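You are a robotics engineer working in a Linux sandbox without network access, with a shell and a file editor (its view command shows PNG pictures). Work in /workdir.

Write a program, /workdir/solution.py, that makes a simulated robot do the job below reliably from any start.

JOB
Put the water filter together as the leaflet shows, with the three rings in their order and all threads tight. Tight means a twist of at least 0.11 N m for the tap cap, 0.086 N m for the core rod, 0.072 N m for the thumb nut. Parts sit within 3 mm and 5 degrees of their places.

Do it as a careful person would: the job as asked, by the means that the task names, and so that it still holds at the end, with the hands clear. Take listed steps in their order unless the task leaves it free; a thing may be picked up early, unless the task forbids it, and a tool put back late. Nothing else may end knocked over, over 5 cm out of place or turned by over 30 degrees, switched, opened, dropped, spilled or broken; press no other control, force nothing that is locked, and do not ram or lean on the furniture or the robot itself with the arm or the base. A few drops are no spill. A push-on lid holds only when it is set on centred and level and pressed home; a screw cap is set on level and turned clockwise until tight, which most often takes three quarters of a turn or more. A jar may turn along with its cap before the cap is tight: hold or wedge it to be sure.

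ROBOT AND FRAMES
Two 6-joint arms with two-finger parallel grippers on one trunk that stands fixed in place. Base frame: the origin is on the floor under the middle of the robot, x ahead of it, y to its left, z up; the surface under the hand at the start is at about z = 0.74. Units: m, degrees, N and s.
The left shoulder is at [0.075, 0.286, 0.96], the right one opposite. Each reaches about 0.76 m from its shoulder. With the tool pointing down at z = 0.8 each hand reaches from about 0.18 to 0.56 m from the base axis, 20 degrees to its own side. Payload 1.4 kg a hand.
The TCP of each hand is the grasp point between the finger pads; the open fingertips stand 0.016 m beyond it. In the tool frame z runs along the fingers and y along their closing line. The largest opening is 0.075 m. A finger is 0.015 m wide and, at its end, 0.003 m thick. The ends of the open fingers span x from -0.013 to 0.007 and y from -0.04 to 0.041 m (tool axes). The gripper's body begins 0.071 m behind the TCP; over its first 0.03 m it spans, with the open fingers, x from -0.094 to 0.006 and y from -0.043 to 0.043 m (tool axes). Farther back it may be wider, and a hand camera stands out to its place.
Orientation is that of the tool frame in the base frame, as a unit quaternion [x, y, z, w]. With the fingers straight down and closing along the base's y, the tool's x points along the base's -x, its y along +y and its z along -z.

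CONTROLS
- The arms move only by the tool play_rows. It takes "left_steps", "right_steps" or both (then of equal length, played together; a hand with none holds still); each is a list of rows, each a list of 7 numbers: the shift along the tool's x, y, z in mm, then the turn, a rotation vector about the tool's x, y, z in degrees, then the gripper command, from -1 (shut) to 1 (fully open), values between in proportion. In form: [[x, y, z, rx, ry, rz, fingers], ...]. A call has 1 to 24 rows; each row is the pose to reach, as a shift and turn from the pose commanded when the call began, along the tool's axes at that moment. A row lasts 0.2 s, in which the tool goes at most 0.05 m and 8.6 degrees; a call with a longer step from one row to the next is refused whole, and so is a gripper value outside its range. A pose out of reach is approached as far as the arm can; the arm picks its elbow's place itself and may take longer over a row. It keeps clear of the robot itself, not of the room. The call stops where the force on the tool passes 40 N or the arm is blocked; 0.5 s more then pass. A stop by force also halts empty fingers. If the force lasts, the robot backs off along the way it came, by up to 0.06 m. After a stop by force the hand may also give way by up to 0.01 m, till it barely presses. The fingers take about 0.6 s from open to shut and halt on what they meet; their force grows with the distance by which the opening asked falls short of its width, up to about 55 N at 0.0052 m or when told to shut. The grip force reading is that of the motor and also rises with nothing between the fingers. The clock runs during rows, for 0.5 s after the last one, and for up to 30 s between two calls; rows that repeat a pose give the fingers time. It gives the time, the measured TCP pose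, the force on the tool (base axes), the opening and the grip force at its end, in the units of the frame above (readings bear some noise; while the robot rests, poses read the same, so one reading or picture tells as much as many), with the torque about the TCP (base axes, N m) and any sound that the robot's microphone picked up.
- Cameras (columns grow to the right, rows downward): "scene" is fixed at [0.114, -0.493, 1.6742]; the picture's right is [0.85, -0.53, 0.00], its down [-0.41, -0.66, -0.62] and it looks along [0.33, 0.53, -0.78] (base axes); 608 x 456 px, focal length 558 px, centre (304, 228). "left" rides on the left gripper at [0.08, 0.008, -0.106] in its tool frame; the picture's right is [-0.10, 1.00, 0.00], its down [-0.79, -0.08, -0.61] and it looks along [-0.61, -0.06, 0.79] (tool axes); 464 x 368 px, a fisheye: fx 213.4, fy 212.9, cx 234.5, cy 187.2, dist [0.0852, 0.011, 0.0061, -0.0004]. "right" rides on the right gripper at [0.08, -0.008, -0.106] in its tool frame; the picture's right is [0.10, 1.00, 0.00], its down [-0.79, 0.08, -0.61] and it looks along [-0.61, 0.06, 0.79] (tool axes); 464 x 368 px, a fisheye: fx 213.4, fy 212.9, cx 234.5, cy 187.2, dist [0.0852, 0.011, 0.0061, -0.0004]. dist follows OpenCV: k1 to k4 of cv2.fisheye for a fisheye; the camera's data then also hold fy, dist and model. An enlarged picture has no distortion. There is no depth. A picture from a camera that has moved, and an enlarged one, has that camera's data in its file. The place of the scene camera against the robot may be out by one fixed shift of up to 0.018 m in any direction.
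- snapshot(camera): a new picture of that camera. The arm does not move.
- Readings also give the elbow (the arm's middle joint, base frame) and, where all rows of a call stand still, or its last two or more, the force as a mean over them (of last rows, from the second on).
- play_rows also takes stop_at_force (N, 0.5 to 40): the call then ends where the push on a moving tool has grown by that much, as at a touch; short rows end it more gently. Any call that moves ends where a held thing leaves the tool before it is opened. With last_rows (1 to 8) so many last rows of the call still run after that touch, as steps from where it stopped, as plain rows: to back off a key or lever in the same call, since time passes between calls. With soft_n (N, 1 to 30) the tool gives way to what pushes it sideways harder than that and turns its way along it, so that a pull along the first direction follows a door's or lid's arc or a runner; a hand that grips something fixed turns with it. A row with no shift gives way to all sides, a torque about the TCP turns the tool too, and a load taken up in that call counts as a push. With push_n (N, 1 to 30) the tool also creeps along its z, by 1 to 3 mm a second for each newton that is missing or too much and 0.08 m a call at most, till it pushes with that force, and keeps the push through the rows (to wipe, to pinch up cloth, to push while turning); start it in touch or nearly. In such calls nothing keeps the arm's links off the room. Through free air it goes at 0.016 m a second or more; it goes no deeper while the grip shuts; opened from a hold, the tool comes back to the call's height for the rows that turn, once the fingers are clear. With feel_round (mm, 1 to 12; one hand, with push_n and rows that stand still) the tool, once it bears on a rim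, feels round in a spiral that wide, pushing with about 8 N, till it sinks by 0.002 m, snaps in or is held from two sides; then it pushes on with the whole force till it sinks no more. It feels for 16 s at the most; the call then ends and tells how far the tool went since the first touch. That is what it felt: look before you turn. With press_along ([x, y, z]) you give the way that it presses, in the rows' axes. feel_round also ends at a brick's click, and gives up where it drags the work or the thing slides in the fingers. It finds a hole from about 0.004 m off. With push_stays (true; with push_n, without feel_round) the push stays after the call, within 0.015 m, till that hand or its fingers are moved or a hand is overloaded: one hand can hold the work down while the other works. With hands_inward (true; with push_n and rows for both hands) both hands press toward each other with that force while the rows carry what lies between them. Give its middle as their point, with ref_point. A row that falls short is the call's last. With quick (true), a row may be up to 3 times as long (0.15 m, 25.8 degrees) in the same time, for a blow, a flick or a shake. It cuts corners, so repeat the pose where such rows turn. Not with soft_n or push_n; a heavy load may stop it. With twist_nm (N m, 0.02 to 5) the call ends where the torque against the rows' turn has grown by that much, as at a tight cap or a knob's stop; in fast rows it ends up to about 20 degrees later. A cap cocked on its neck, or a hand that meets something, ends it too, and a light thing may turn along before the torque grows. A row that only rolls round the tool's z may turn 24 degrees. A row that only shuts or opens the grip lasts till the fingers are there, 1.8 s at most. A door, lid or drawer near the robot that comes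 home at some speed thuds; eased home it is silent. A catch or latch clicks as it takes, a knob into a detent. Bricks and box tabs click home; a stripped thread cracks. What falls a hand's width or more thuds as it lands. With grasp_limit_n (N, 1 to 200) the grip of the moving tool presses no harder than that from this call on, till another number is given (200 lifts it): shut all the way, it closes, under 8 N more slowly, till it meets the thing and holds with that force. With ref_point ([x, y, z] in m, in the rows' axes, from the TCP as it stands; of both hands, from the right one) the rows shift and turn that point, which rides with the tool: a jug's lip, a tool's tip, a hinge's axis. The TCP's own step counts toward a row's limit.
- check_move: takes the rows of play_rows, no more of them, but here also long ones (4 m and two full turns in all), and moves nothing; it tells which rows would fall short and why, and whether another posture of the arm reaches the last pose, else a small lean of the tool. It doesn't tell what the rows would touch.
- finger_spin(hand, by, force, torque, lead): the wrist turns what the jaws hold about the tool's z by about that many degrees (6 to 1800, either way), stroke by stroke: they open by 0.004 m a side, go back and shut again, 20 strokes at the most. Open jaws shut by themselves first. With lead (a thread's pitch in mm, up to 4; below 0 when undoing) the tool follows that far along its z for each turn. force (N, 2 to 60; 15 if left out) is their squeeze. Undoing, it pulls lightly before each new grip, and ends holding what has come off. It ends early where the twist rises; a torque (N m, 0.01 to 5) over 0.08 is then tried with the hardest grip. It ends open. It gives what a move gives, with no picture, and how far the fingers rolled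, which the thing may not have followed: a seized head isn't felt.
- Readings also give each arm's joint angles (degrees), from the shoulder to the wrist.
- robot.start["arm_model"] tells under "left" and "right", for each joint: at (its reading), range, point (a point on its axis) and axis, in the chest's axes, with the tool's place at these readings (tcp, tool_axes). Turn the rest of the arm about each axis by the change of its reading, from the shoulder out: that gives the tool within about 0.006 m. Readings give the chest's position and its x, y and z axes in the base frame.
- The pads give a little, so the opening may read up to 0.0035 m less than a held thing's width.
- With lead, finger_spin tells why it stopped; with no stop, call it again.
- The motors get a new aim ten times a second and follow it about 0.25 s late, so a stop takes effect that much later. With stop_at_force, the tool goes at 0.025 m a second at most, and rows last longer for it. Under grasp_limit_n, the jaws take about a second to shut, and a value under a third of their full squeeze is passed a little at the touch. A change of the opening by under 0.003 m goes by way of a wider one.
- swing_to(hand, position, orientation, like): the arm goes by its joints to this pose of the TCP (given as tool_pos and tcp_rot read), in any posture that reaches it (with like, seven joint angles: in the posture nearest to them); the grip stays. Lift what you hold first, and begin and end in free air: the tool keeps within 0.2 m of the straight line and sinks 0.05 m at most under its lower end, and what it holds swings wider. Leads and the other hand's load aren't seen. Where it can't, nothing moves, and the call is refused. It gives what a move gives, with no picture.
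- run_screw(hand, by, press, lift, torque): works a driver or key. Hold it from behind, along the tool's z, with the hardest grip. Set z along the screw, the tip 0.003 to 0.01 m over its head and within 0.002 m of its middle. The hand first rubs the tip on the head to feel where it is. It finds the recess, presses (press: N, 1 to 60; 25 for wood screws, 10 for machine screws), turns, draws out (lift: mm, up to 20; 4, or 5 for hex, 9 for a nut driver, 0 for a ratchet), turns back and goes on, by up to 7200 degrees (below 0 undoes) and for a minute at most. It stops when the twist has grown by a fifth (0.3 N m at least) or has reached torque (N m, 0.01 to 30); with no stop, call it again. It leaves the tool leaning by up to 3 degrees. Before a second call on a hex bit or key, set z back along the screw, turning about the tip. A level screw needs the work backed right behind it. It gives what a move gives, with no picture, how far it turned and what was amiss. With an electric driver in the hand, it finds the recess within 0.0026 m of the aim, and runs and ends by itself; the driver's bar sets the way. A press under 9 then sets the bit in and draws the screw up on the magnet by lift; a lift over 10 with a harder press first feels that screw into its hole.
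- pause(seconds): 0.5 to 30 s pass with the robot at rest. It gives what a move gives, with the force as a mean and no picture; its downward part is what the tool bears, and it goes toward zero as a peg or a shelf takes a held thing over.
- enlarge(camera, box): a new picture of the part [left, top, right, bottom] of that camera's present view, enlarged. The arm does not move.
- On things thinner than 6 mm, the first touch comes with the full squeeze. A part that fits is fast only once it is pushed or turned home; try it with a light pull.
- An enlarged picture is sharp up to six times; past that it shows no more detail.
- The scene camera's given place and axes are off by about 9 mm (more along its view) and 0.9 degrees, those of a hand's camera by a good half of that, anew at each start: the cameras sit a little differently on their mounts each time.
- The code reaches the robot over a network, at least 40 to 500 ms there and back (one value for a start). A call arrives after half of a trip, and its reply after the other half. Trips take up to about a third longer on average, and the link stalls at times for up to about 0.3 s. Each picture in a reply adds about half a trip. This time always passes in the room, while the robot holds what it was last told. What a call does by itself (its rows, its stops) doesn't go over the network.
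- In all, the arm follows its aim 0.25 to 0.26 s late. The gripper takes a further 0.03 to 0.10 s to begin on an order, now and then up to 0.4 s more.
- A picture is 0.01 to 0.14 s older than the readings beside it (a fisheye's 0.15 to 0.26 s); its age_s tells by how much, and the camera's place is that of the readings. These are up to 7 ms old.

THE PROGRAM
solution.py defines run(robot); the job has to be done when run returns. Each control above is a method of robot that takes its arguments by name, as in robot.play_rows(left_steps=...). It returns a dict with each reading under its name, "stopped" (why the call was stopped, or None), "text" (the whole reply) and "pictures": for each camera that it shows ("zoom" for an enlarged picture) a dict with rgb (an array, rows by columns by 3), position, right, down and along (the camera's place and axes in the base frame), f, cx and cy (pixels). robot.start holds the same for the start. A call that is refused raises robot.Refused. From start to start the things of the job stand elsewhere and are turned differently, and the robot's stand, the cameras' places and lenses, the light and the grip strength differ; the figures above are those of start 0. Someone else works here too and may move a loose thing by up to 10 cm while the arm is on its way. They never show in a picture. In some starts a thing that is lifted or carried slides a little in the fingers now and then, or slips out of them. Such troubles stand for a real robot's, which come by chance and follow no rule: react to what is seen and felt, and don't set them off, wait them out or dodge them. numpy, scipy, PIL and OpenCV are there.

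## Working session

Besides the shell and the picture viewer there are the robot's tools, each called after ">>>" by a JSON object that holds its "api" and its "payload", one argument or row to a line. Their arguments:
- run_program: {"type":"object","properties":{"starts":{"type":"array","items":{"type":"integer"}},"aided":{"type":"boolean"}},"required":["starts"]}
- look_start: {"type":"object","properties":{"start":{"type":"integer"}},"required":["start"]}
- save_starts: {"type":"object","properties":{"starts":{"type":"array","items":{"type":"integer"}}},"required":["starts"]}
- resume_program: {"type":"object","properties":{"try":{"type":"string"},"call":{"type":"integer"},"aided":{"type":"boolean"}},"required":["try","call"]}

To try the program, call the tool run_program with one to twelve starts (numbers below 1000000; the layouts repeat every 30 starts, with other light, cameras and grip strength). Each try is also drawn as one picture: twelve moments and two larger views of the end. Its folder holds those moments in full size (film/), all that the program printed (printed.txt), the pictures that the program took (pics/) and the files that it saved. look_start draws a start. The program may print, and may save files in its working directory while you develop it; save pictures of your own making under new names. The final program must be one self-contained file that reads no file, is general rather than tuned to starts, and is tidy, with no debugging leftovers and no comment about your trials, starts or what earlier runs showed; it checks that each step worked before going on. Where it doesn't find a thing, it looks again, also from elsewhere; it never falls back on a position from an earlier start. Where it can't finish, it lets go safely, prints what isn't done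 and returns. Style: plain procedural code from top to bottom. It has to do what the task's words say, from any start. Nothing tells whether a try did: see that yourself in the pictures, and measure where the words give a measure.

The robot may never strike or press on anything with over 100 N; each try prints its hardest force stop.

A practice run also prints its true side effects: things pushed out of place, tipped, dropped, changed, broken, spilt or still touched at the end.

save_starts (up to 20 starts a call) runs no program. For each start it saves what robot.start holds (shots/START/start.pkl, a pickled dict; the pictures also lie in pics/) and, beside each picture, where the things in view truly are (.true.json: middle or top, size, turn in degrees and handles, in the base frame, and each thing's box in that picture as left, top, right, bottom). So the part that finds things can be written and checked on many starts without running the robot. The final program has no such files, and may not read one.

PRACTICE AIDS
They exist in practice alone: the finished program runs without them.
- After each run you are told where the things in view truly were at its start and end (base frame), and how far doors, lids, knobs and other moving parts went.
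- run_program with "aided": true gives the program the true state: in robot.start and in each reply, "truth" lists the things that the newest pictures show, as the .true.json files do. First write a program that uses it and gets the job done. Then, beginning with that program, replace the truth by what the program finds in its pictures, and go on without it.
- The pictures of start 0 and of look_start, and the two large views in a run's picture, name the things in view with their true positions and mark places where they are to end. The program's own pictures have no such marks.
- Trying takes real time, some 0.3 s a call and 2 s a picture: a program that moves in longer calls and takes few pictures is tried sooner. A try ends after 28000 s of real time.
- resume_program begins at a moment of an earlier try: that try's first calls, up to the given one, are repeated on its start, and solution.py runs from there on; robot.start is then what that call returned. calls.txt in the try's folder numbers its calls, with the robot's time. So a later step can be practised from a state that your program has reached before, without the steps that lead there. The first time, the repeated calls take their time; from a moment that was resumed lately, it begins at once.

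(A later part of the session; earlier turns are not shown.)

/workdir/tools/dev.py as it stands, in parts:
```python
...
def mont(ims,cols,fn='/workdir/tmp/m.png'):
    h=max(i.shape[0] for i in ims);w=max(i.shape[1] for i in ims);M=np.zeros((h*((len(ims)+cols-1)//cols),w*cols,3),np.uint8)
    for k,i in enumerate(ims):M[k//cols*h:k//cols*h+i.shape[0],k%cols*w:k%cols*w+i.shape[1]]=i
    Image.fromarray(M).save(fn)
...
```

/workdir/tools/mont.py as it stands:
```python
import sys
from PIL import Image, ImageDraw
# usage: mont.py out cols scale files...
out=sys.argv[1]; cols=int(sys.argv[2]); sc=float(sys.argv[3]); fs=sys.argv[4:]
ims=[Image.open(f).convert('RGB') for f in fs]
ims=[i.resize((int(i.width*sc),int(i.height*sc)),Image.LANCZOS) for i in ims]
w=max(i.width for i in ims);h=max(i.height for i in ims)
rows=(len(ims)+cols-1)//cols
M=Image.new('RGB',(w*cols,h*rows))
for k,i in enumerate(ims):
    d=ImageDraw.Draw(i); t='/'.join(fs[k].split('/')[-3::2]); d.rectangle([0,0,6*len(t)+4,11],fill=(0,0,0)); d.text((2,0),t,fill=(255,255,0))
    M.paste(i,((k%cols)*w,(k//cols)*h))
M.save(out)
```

View /tmp/leaves.png

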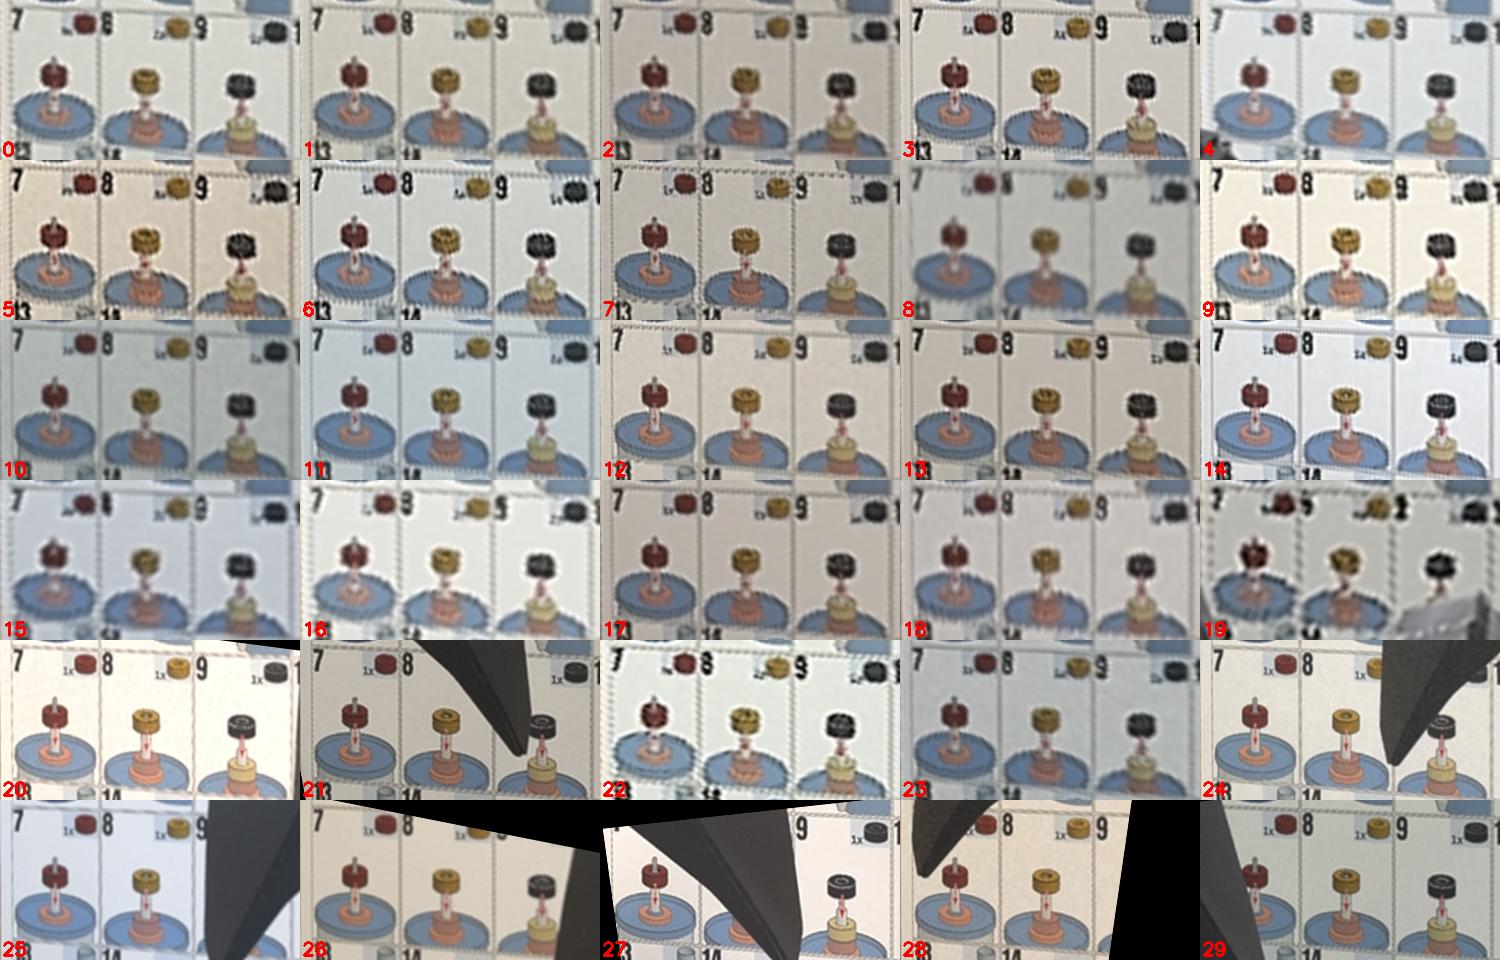

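```bash
cd /workdir; cat > tools/sheet.py <<'E'
import sys,glob,os
from PIL import Image, ImageDraw
for run in sorted(glob.glob('runs/'+sys.argv[1]+'_*')):
    fs=sorted(glob.glob(run+'/pics/*_zoom.png'),key=lambda f:int(os.path.basename(f).split('_')[0]))
    W=100;C=15;M=Image.new('RGB',(W*C,W*((len(fs)+C-1)//C)))
    for k,f in enumerate(fs):
        i=Image.open(f).convert('RGB').resize((W,W),Image.LANCZOS);d=ImageDraw.Draw(i);d.rectangle([0,0,22,10],fill=0);d.text((1,0),os.path.basename(f).split('_')[0],fill=(255,255,0))
        M.paste(i,(k%C*W,k//C*W))
    M.save('/tmp/sheet_%s.jpg'%run.split('start')[1],quality=88)
E
python tools/sheet.py 036
```

```text
(no output)
```

View /tmp/sheet_20.jpg

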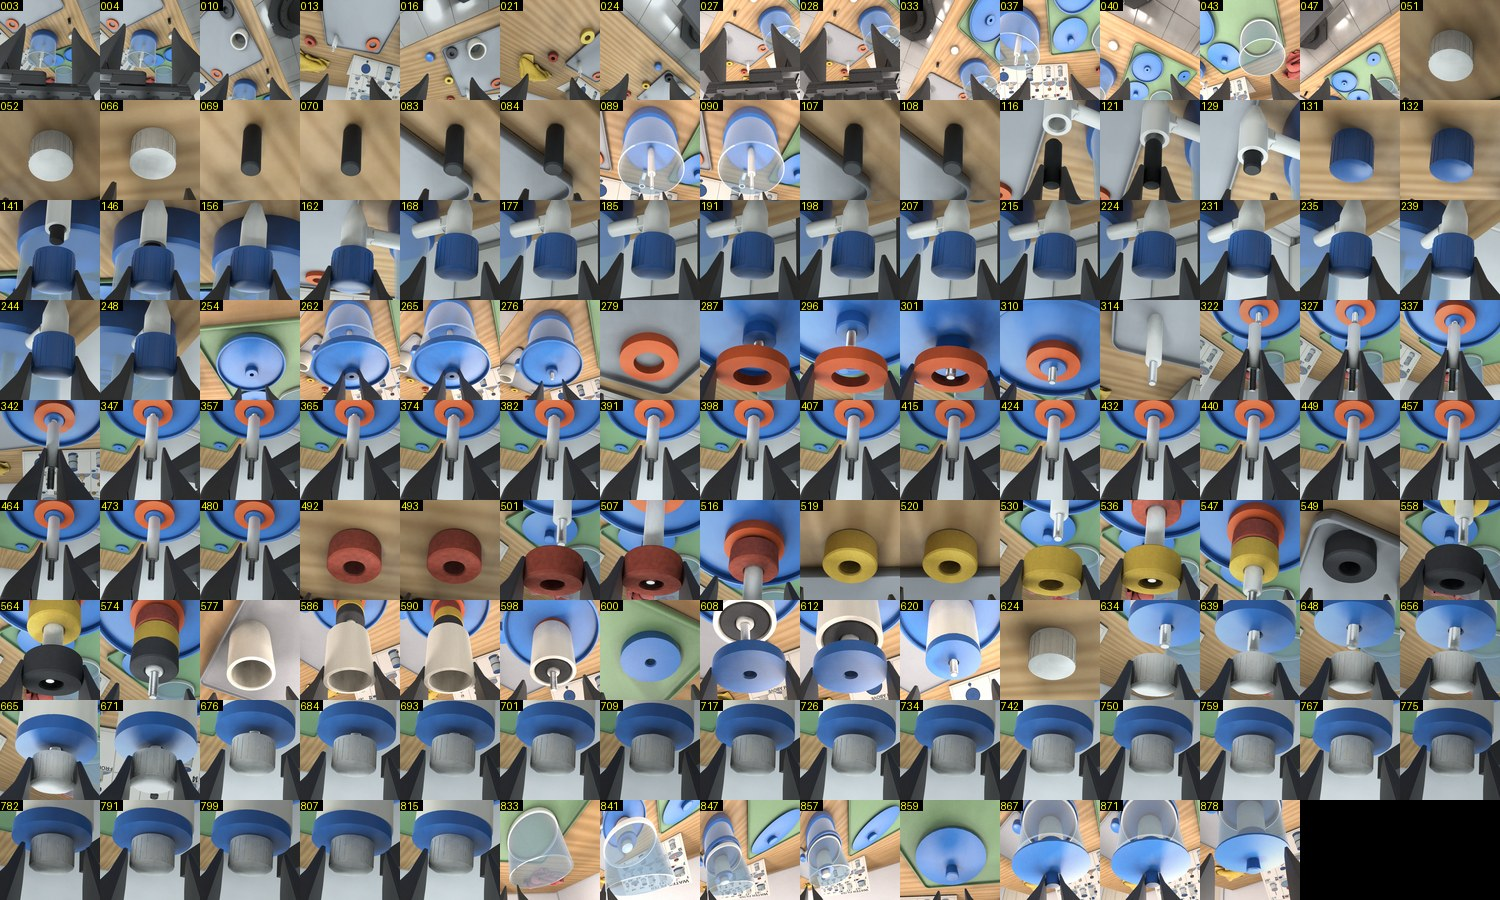

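View /tmp/sheet_21.jpg

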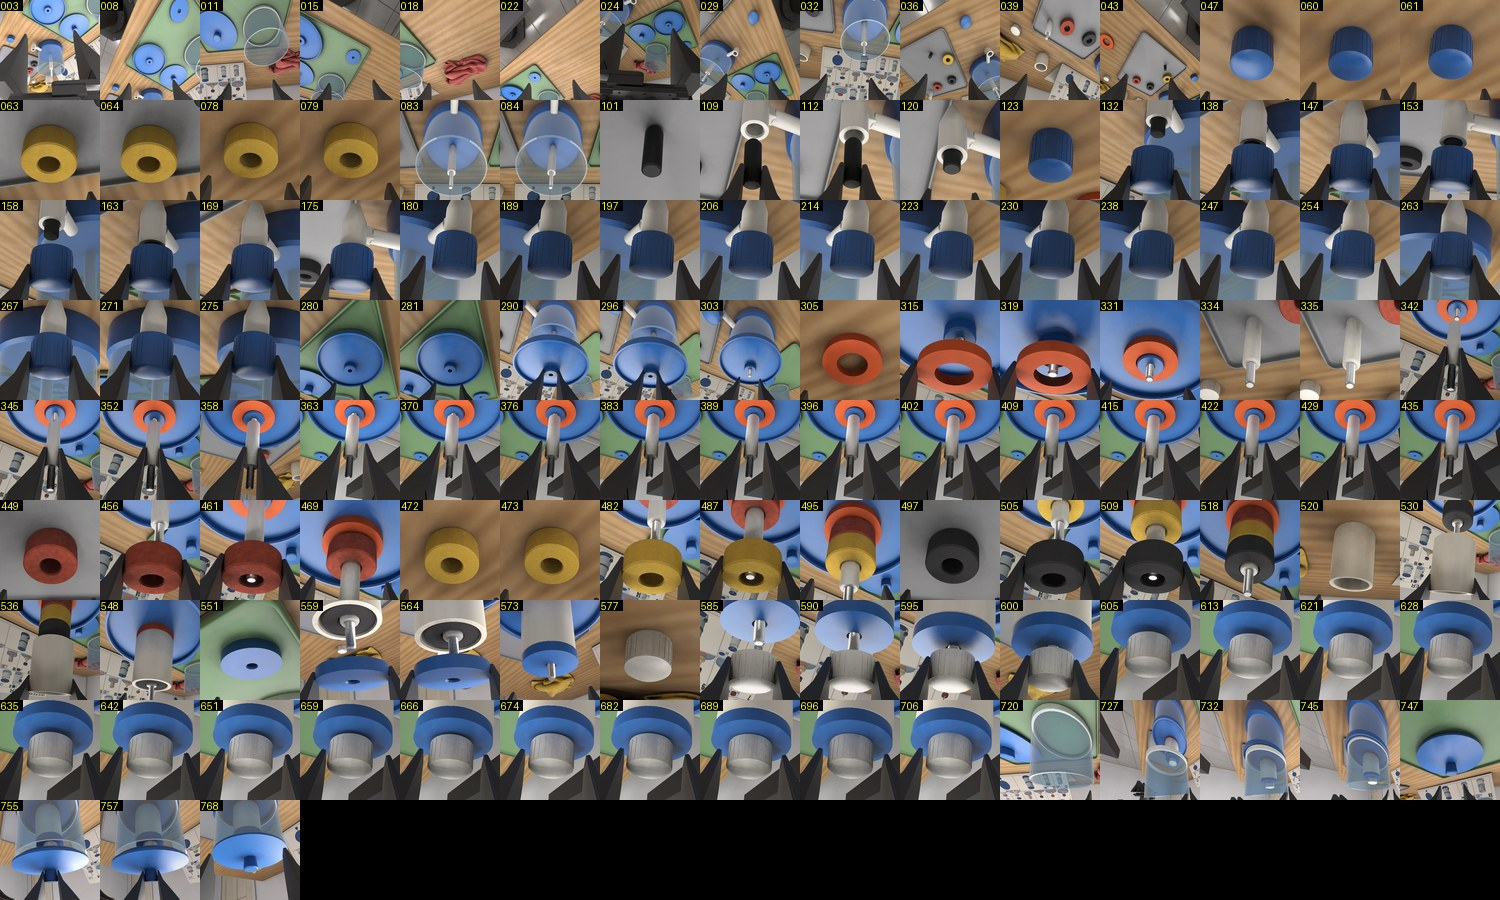

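View /tmp/sheet_22.jpg

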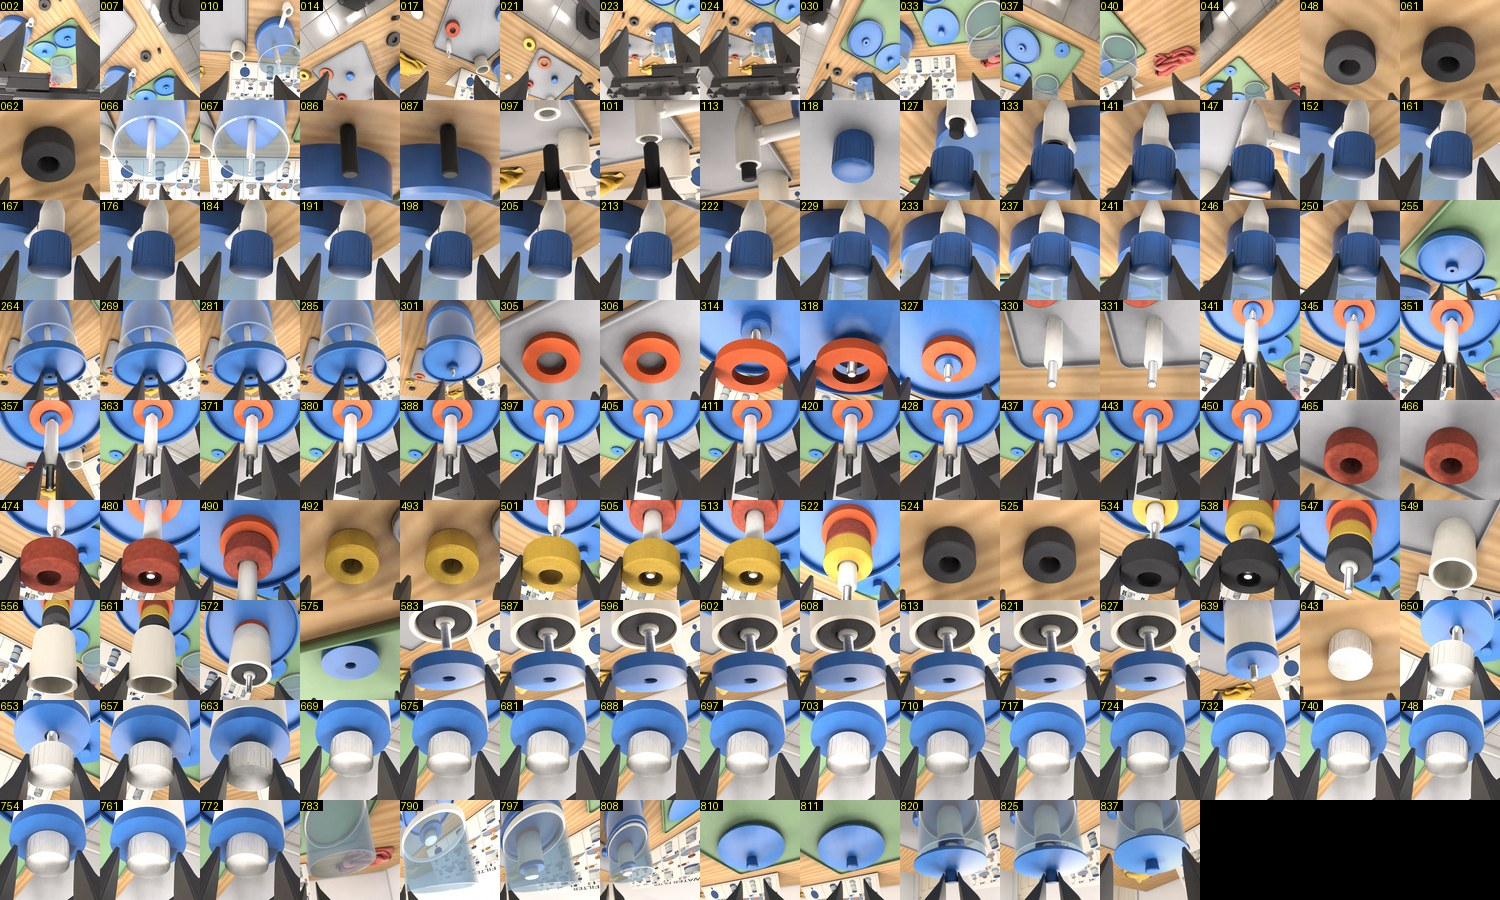

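View /tmp/sheet_23.jpg

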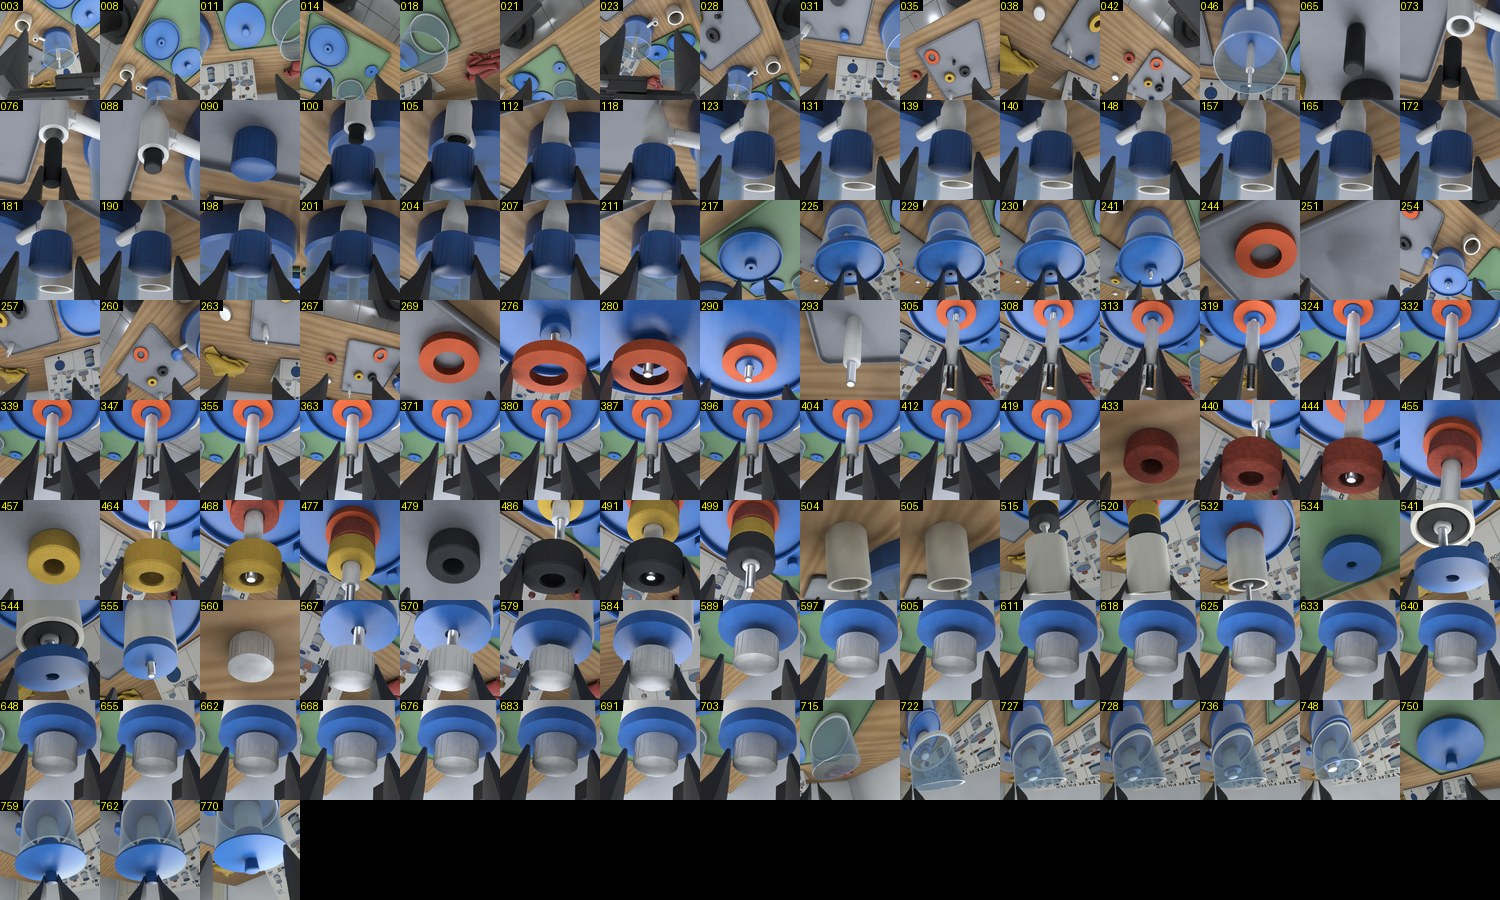

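View /tmp/sheet_24.jpg

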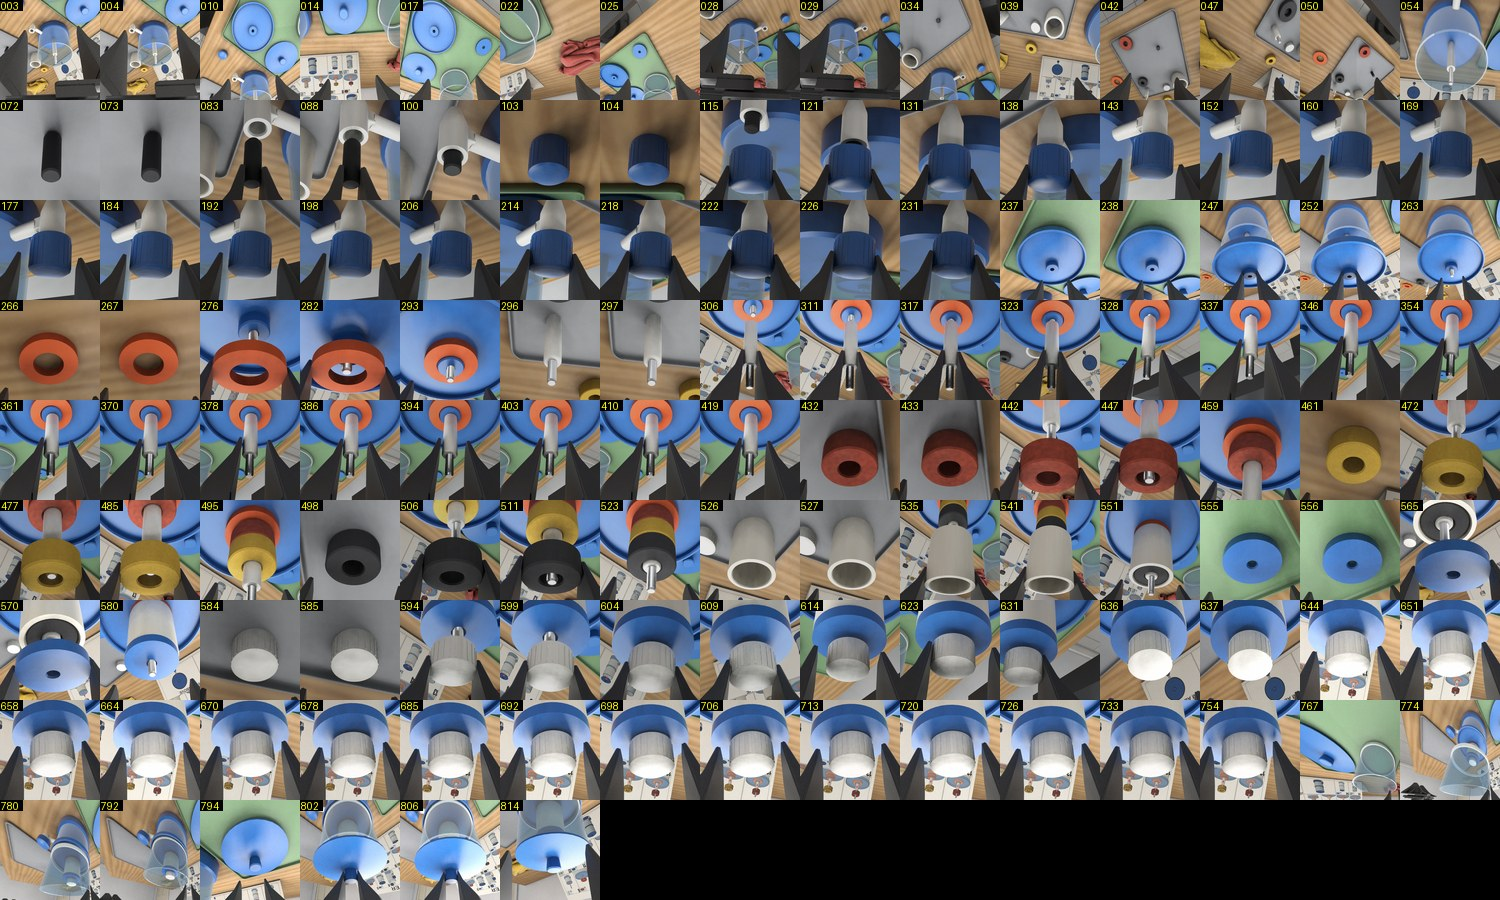

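View /tmp/sheet_25.jpg

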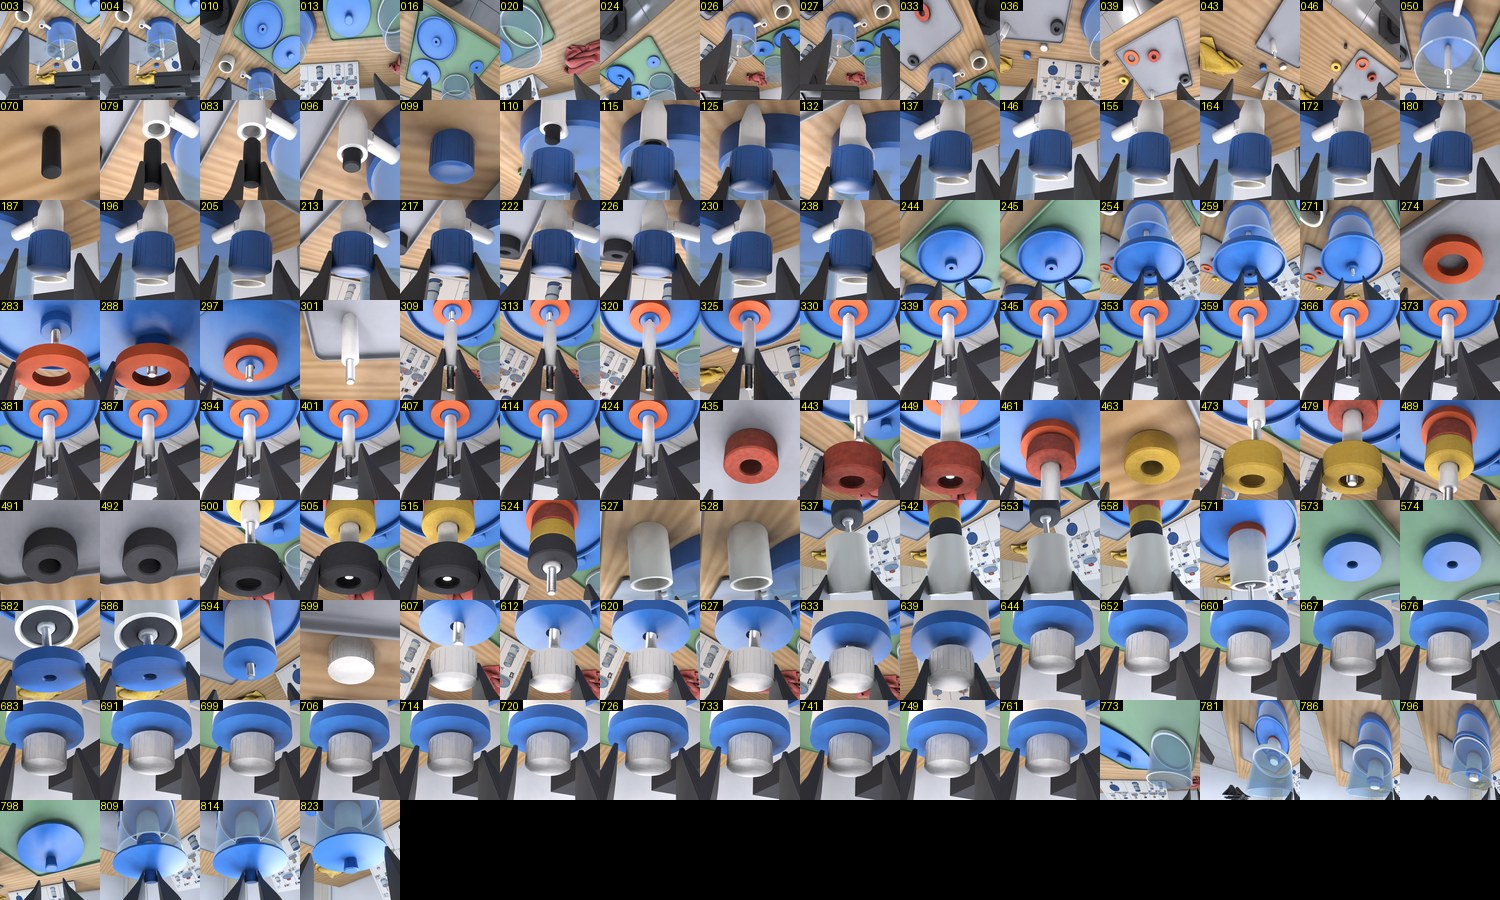

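View /tmp/sheet_26.jpg

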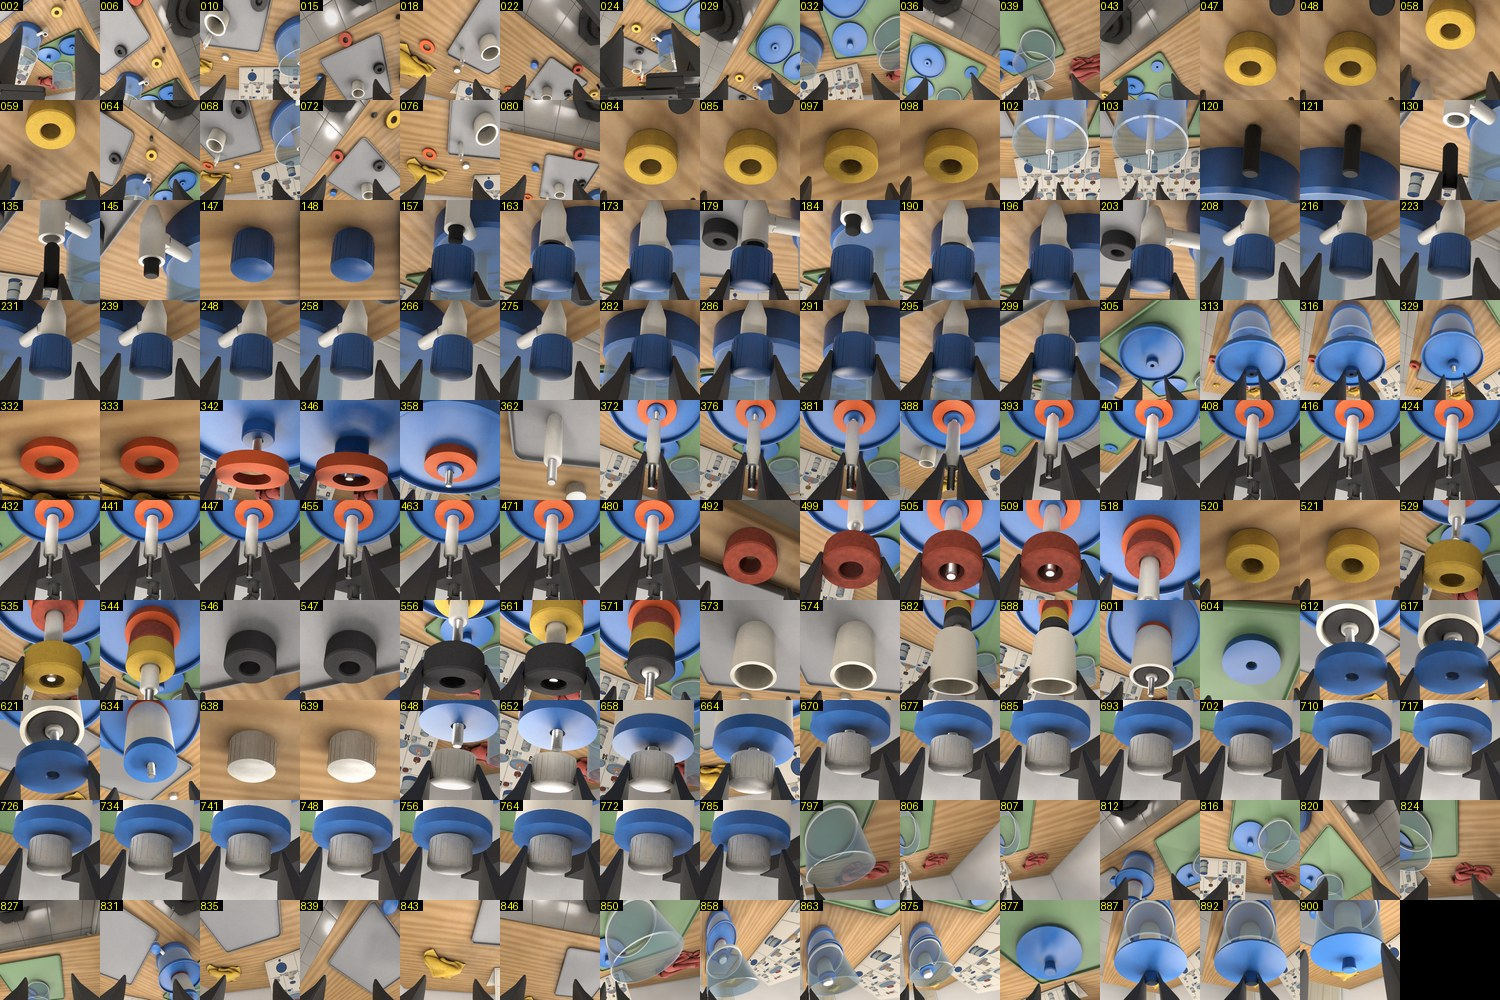

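View /tmp/sheet_27.jpg

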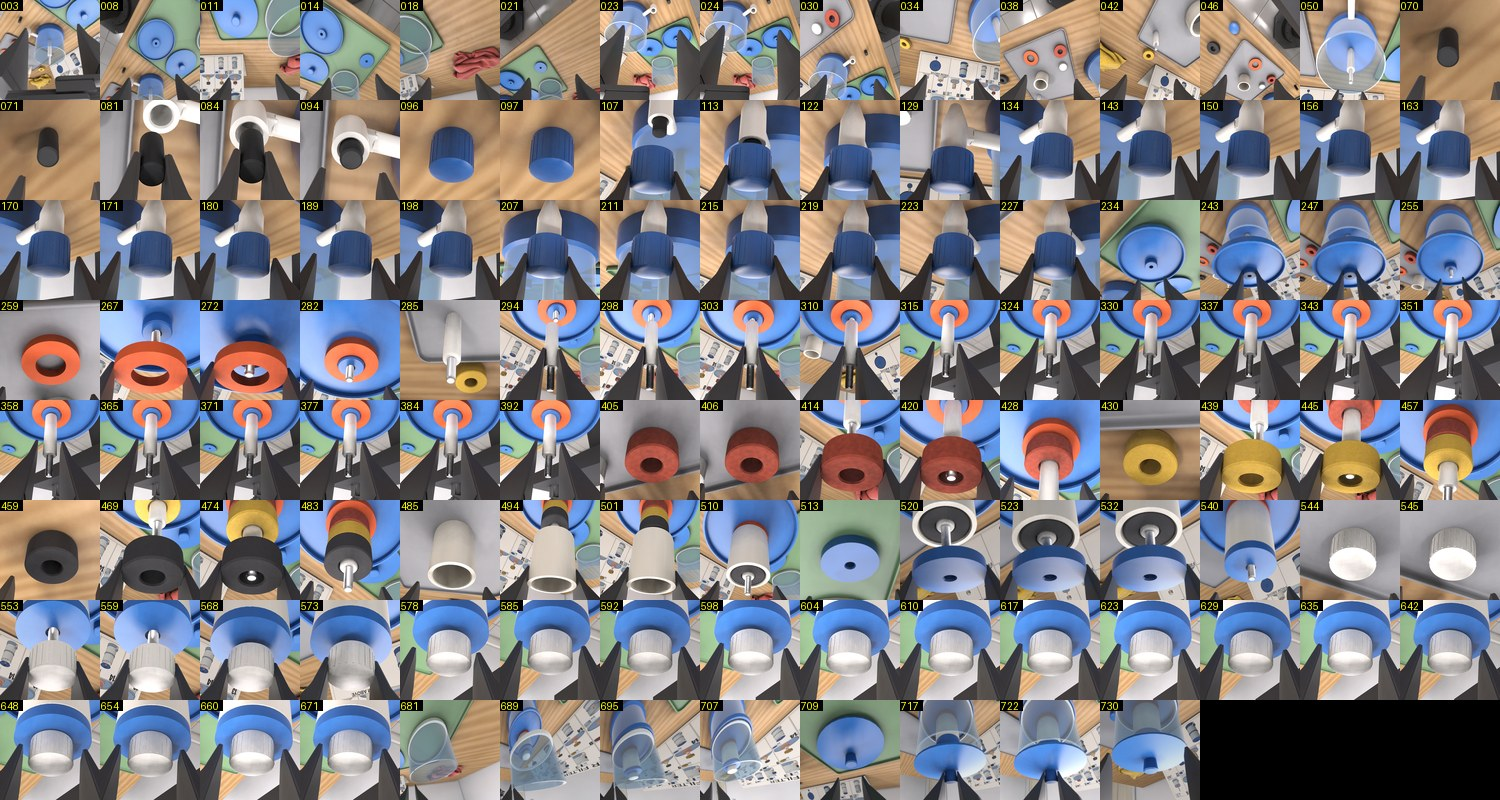

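View /tmp/sheet_28.jpg

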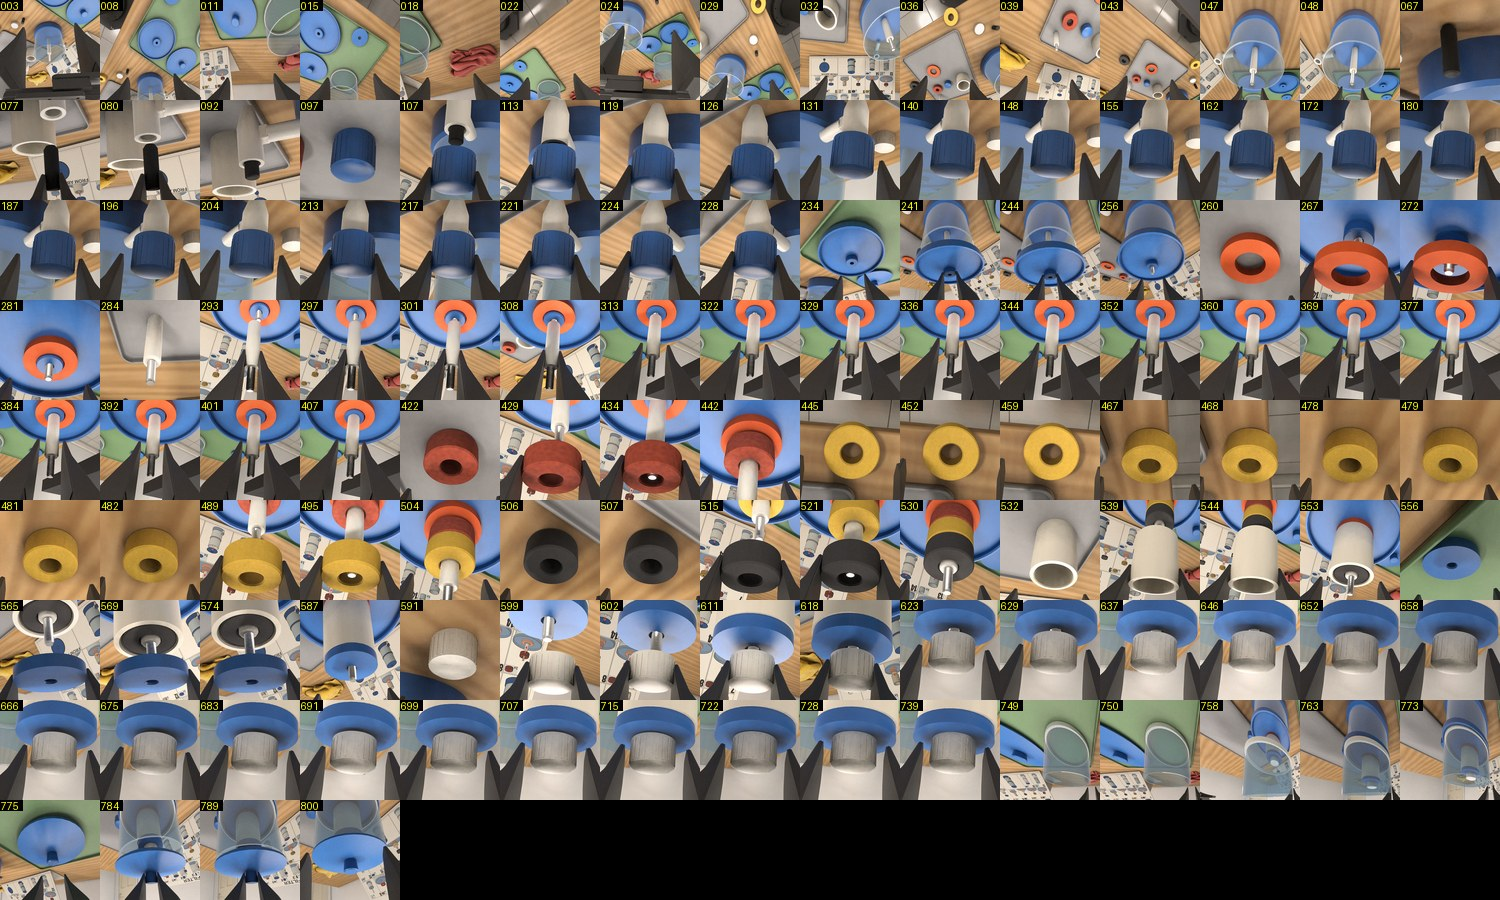

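View /tmp/sheet_29.jpg

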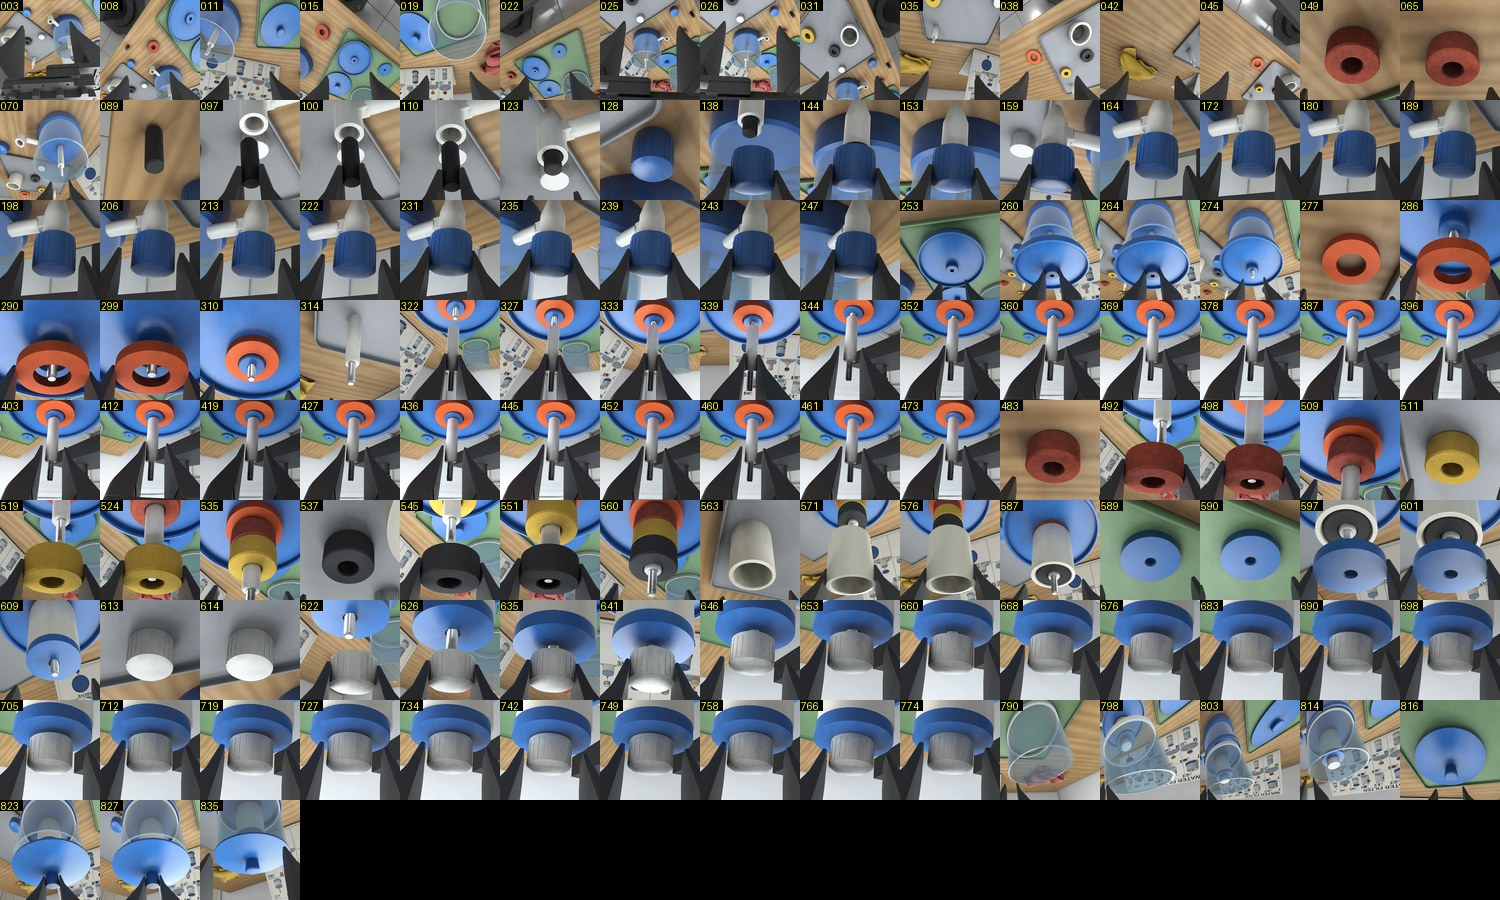

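```bash
cd /workdir; python - <<'E'
import glob,os,subprocess
def rng(s,a,b): return [f for f in sorted(glob.glob('runs/036_start%d/pics/*.png'%s)) if a<=int(os.path.basename(f).split('_')[0])<=b and 'zoom' not in f]
for s,a,b in ((23,242,253),(26,45,59),(26,795,807),(24,600,637)): print(s,[os.path.basename(f) for f in rng(s,a,b)])
def pick(l,n=6): return [l[round(i*(len(l)-1)/(n-1))] for i in range(n)]
subprocess.run(['python','tools/mont.py','/tmp/mis.png','6','0.55']+pick(rng(23,242,253))+pick(rng(26,45,59))+pick(rng(26,795,807))+pick(rng(24,600,637)))
E
python tools/mont.py /tmp/f24.png 3 0.8 runs/036_start24/film/09_* runs/036_start24/film/10_* runs/036_start24/film/11_*
```

```text
23 ['253_right.png']
26 []
26 []
24 ['602_right.png', '603_right.png', '608_right.png', '612_right.png', '613_right.png', '621_right.png', '622_right.png', '629_right.png', '630_right.png']Traceback (most recent call last):
  File "<stdin>", line 5, in <module>
  File "<stdin>", line 4, in pick
IndexError: list index out of range
```

View /tmp/mis.png

```text
The path /tmp/mis.png does not exist. Please provide a valid path.
```

View /tmp/f24.png

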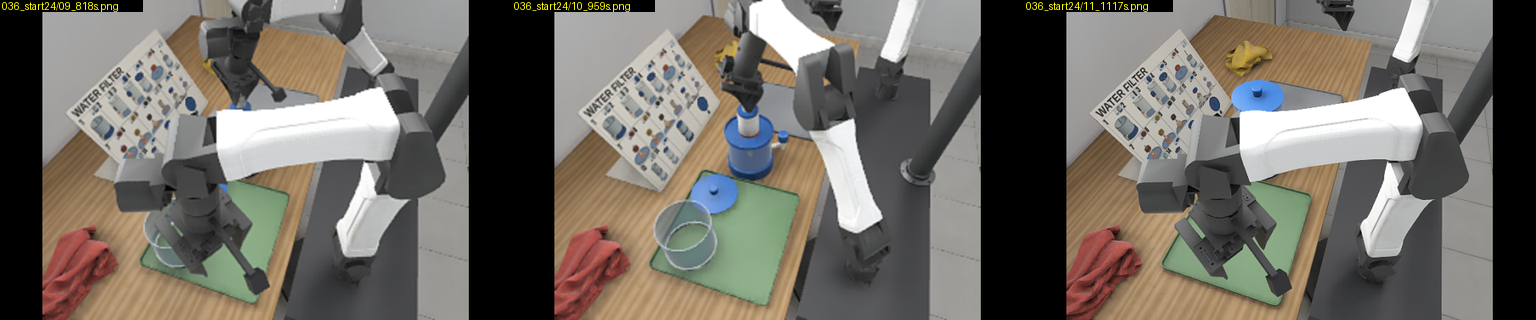

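```bash
cd /workdir; P=runs/036_start; python tools/mont.py /tmp/mis.png 6 0.55 ${P}23/pics/{042,244,251,260,267,269}_zoom.png ${P}26/pics/{048,058,039,797,806,816}_zoom.png ${P}24/pics/{603,608,613,622,630}_right.png ${P}24/pics/636_zoom.png; sed -n '222,238p' ${P}23/calls.txt | tr '\n' ';'; echo; sed -n '40,58p' ${P}26/calls.txt | tr '\n' ';'; echo; sed -n '742,760p' ${P}26/calls.txt | tr '\n' ';'; echo; for s in 20 21 22 23 24 25 26 27 28 29; do cmp solution.py ${P}$s/solution.py; done; echo checked
```

```text
222 280.0 s play_rows;223 280.1 s snapshot;224 280.3 s enlarge;225 282.3 s play_rows;226 282.4 s snapshot;227 282.6 s enlarge;228 284.4 s play_rows;229 284.6 s snapshot;230 284.8 s enlarge;231 287.0 s play_rows;232 287.1 s snapshot;233 287.3 s enlarge;234 289.3 s play_rows;235 289.4 s snapshot;236 289.6 s enlarge;237 292.5 s play_rows;238 292.6 s enlarge;
40 69.5 s enlarge;41 69.8 s enlarge;42 71.4 s play_rows;43 72.8 s play_rows;44 75.0 s play_rows;45 76.1 s play_rows;46 77.3 s play_rows;47 79.1 s play_rows;48 80.5 s play_rows;49 80.7 s enlarge;50 81.2 s enlarge;51 83.4 s play_rows;52 84.3 s swing_to;53 84.6 s snapshot;54 85.0 s enlarge;55 87.3 s play_rows;56 87.5 s snapshot;57 87.9 s snapshot;58 88.3 s enlarge;
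742 1049.5 s play_rows;743 1049.8 s enlarge;744 1051.2 s play_rows;745 1052.7 s play_rows;746 1053.6 s play_rows;747 1055.2 s play_rows;748 1056.4 s play_rows;749 1058.9 s play_rows;750 1060.5 s play_rows;751 1061.9 s play_rows;752 1062.2 s enlarge;753 1062.6 s enlarge;754 1065.2 s play_rows;755 1066.2 s swing_to;756 1066.5 s snapshot;757 1066.8 s snapshot;758 1067.2 s enlarge;759 1069.6 s play_rows;760 1070.0 s snapshot;
checked
```

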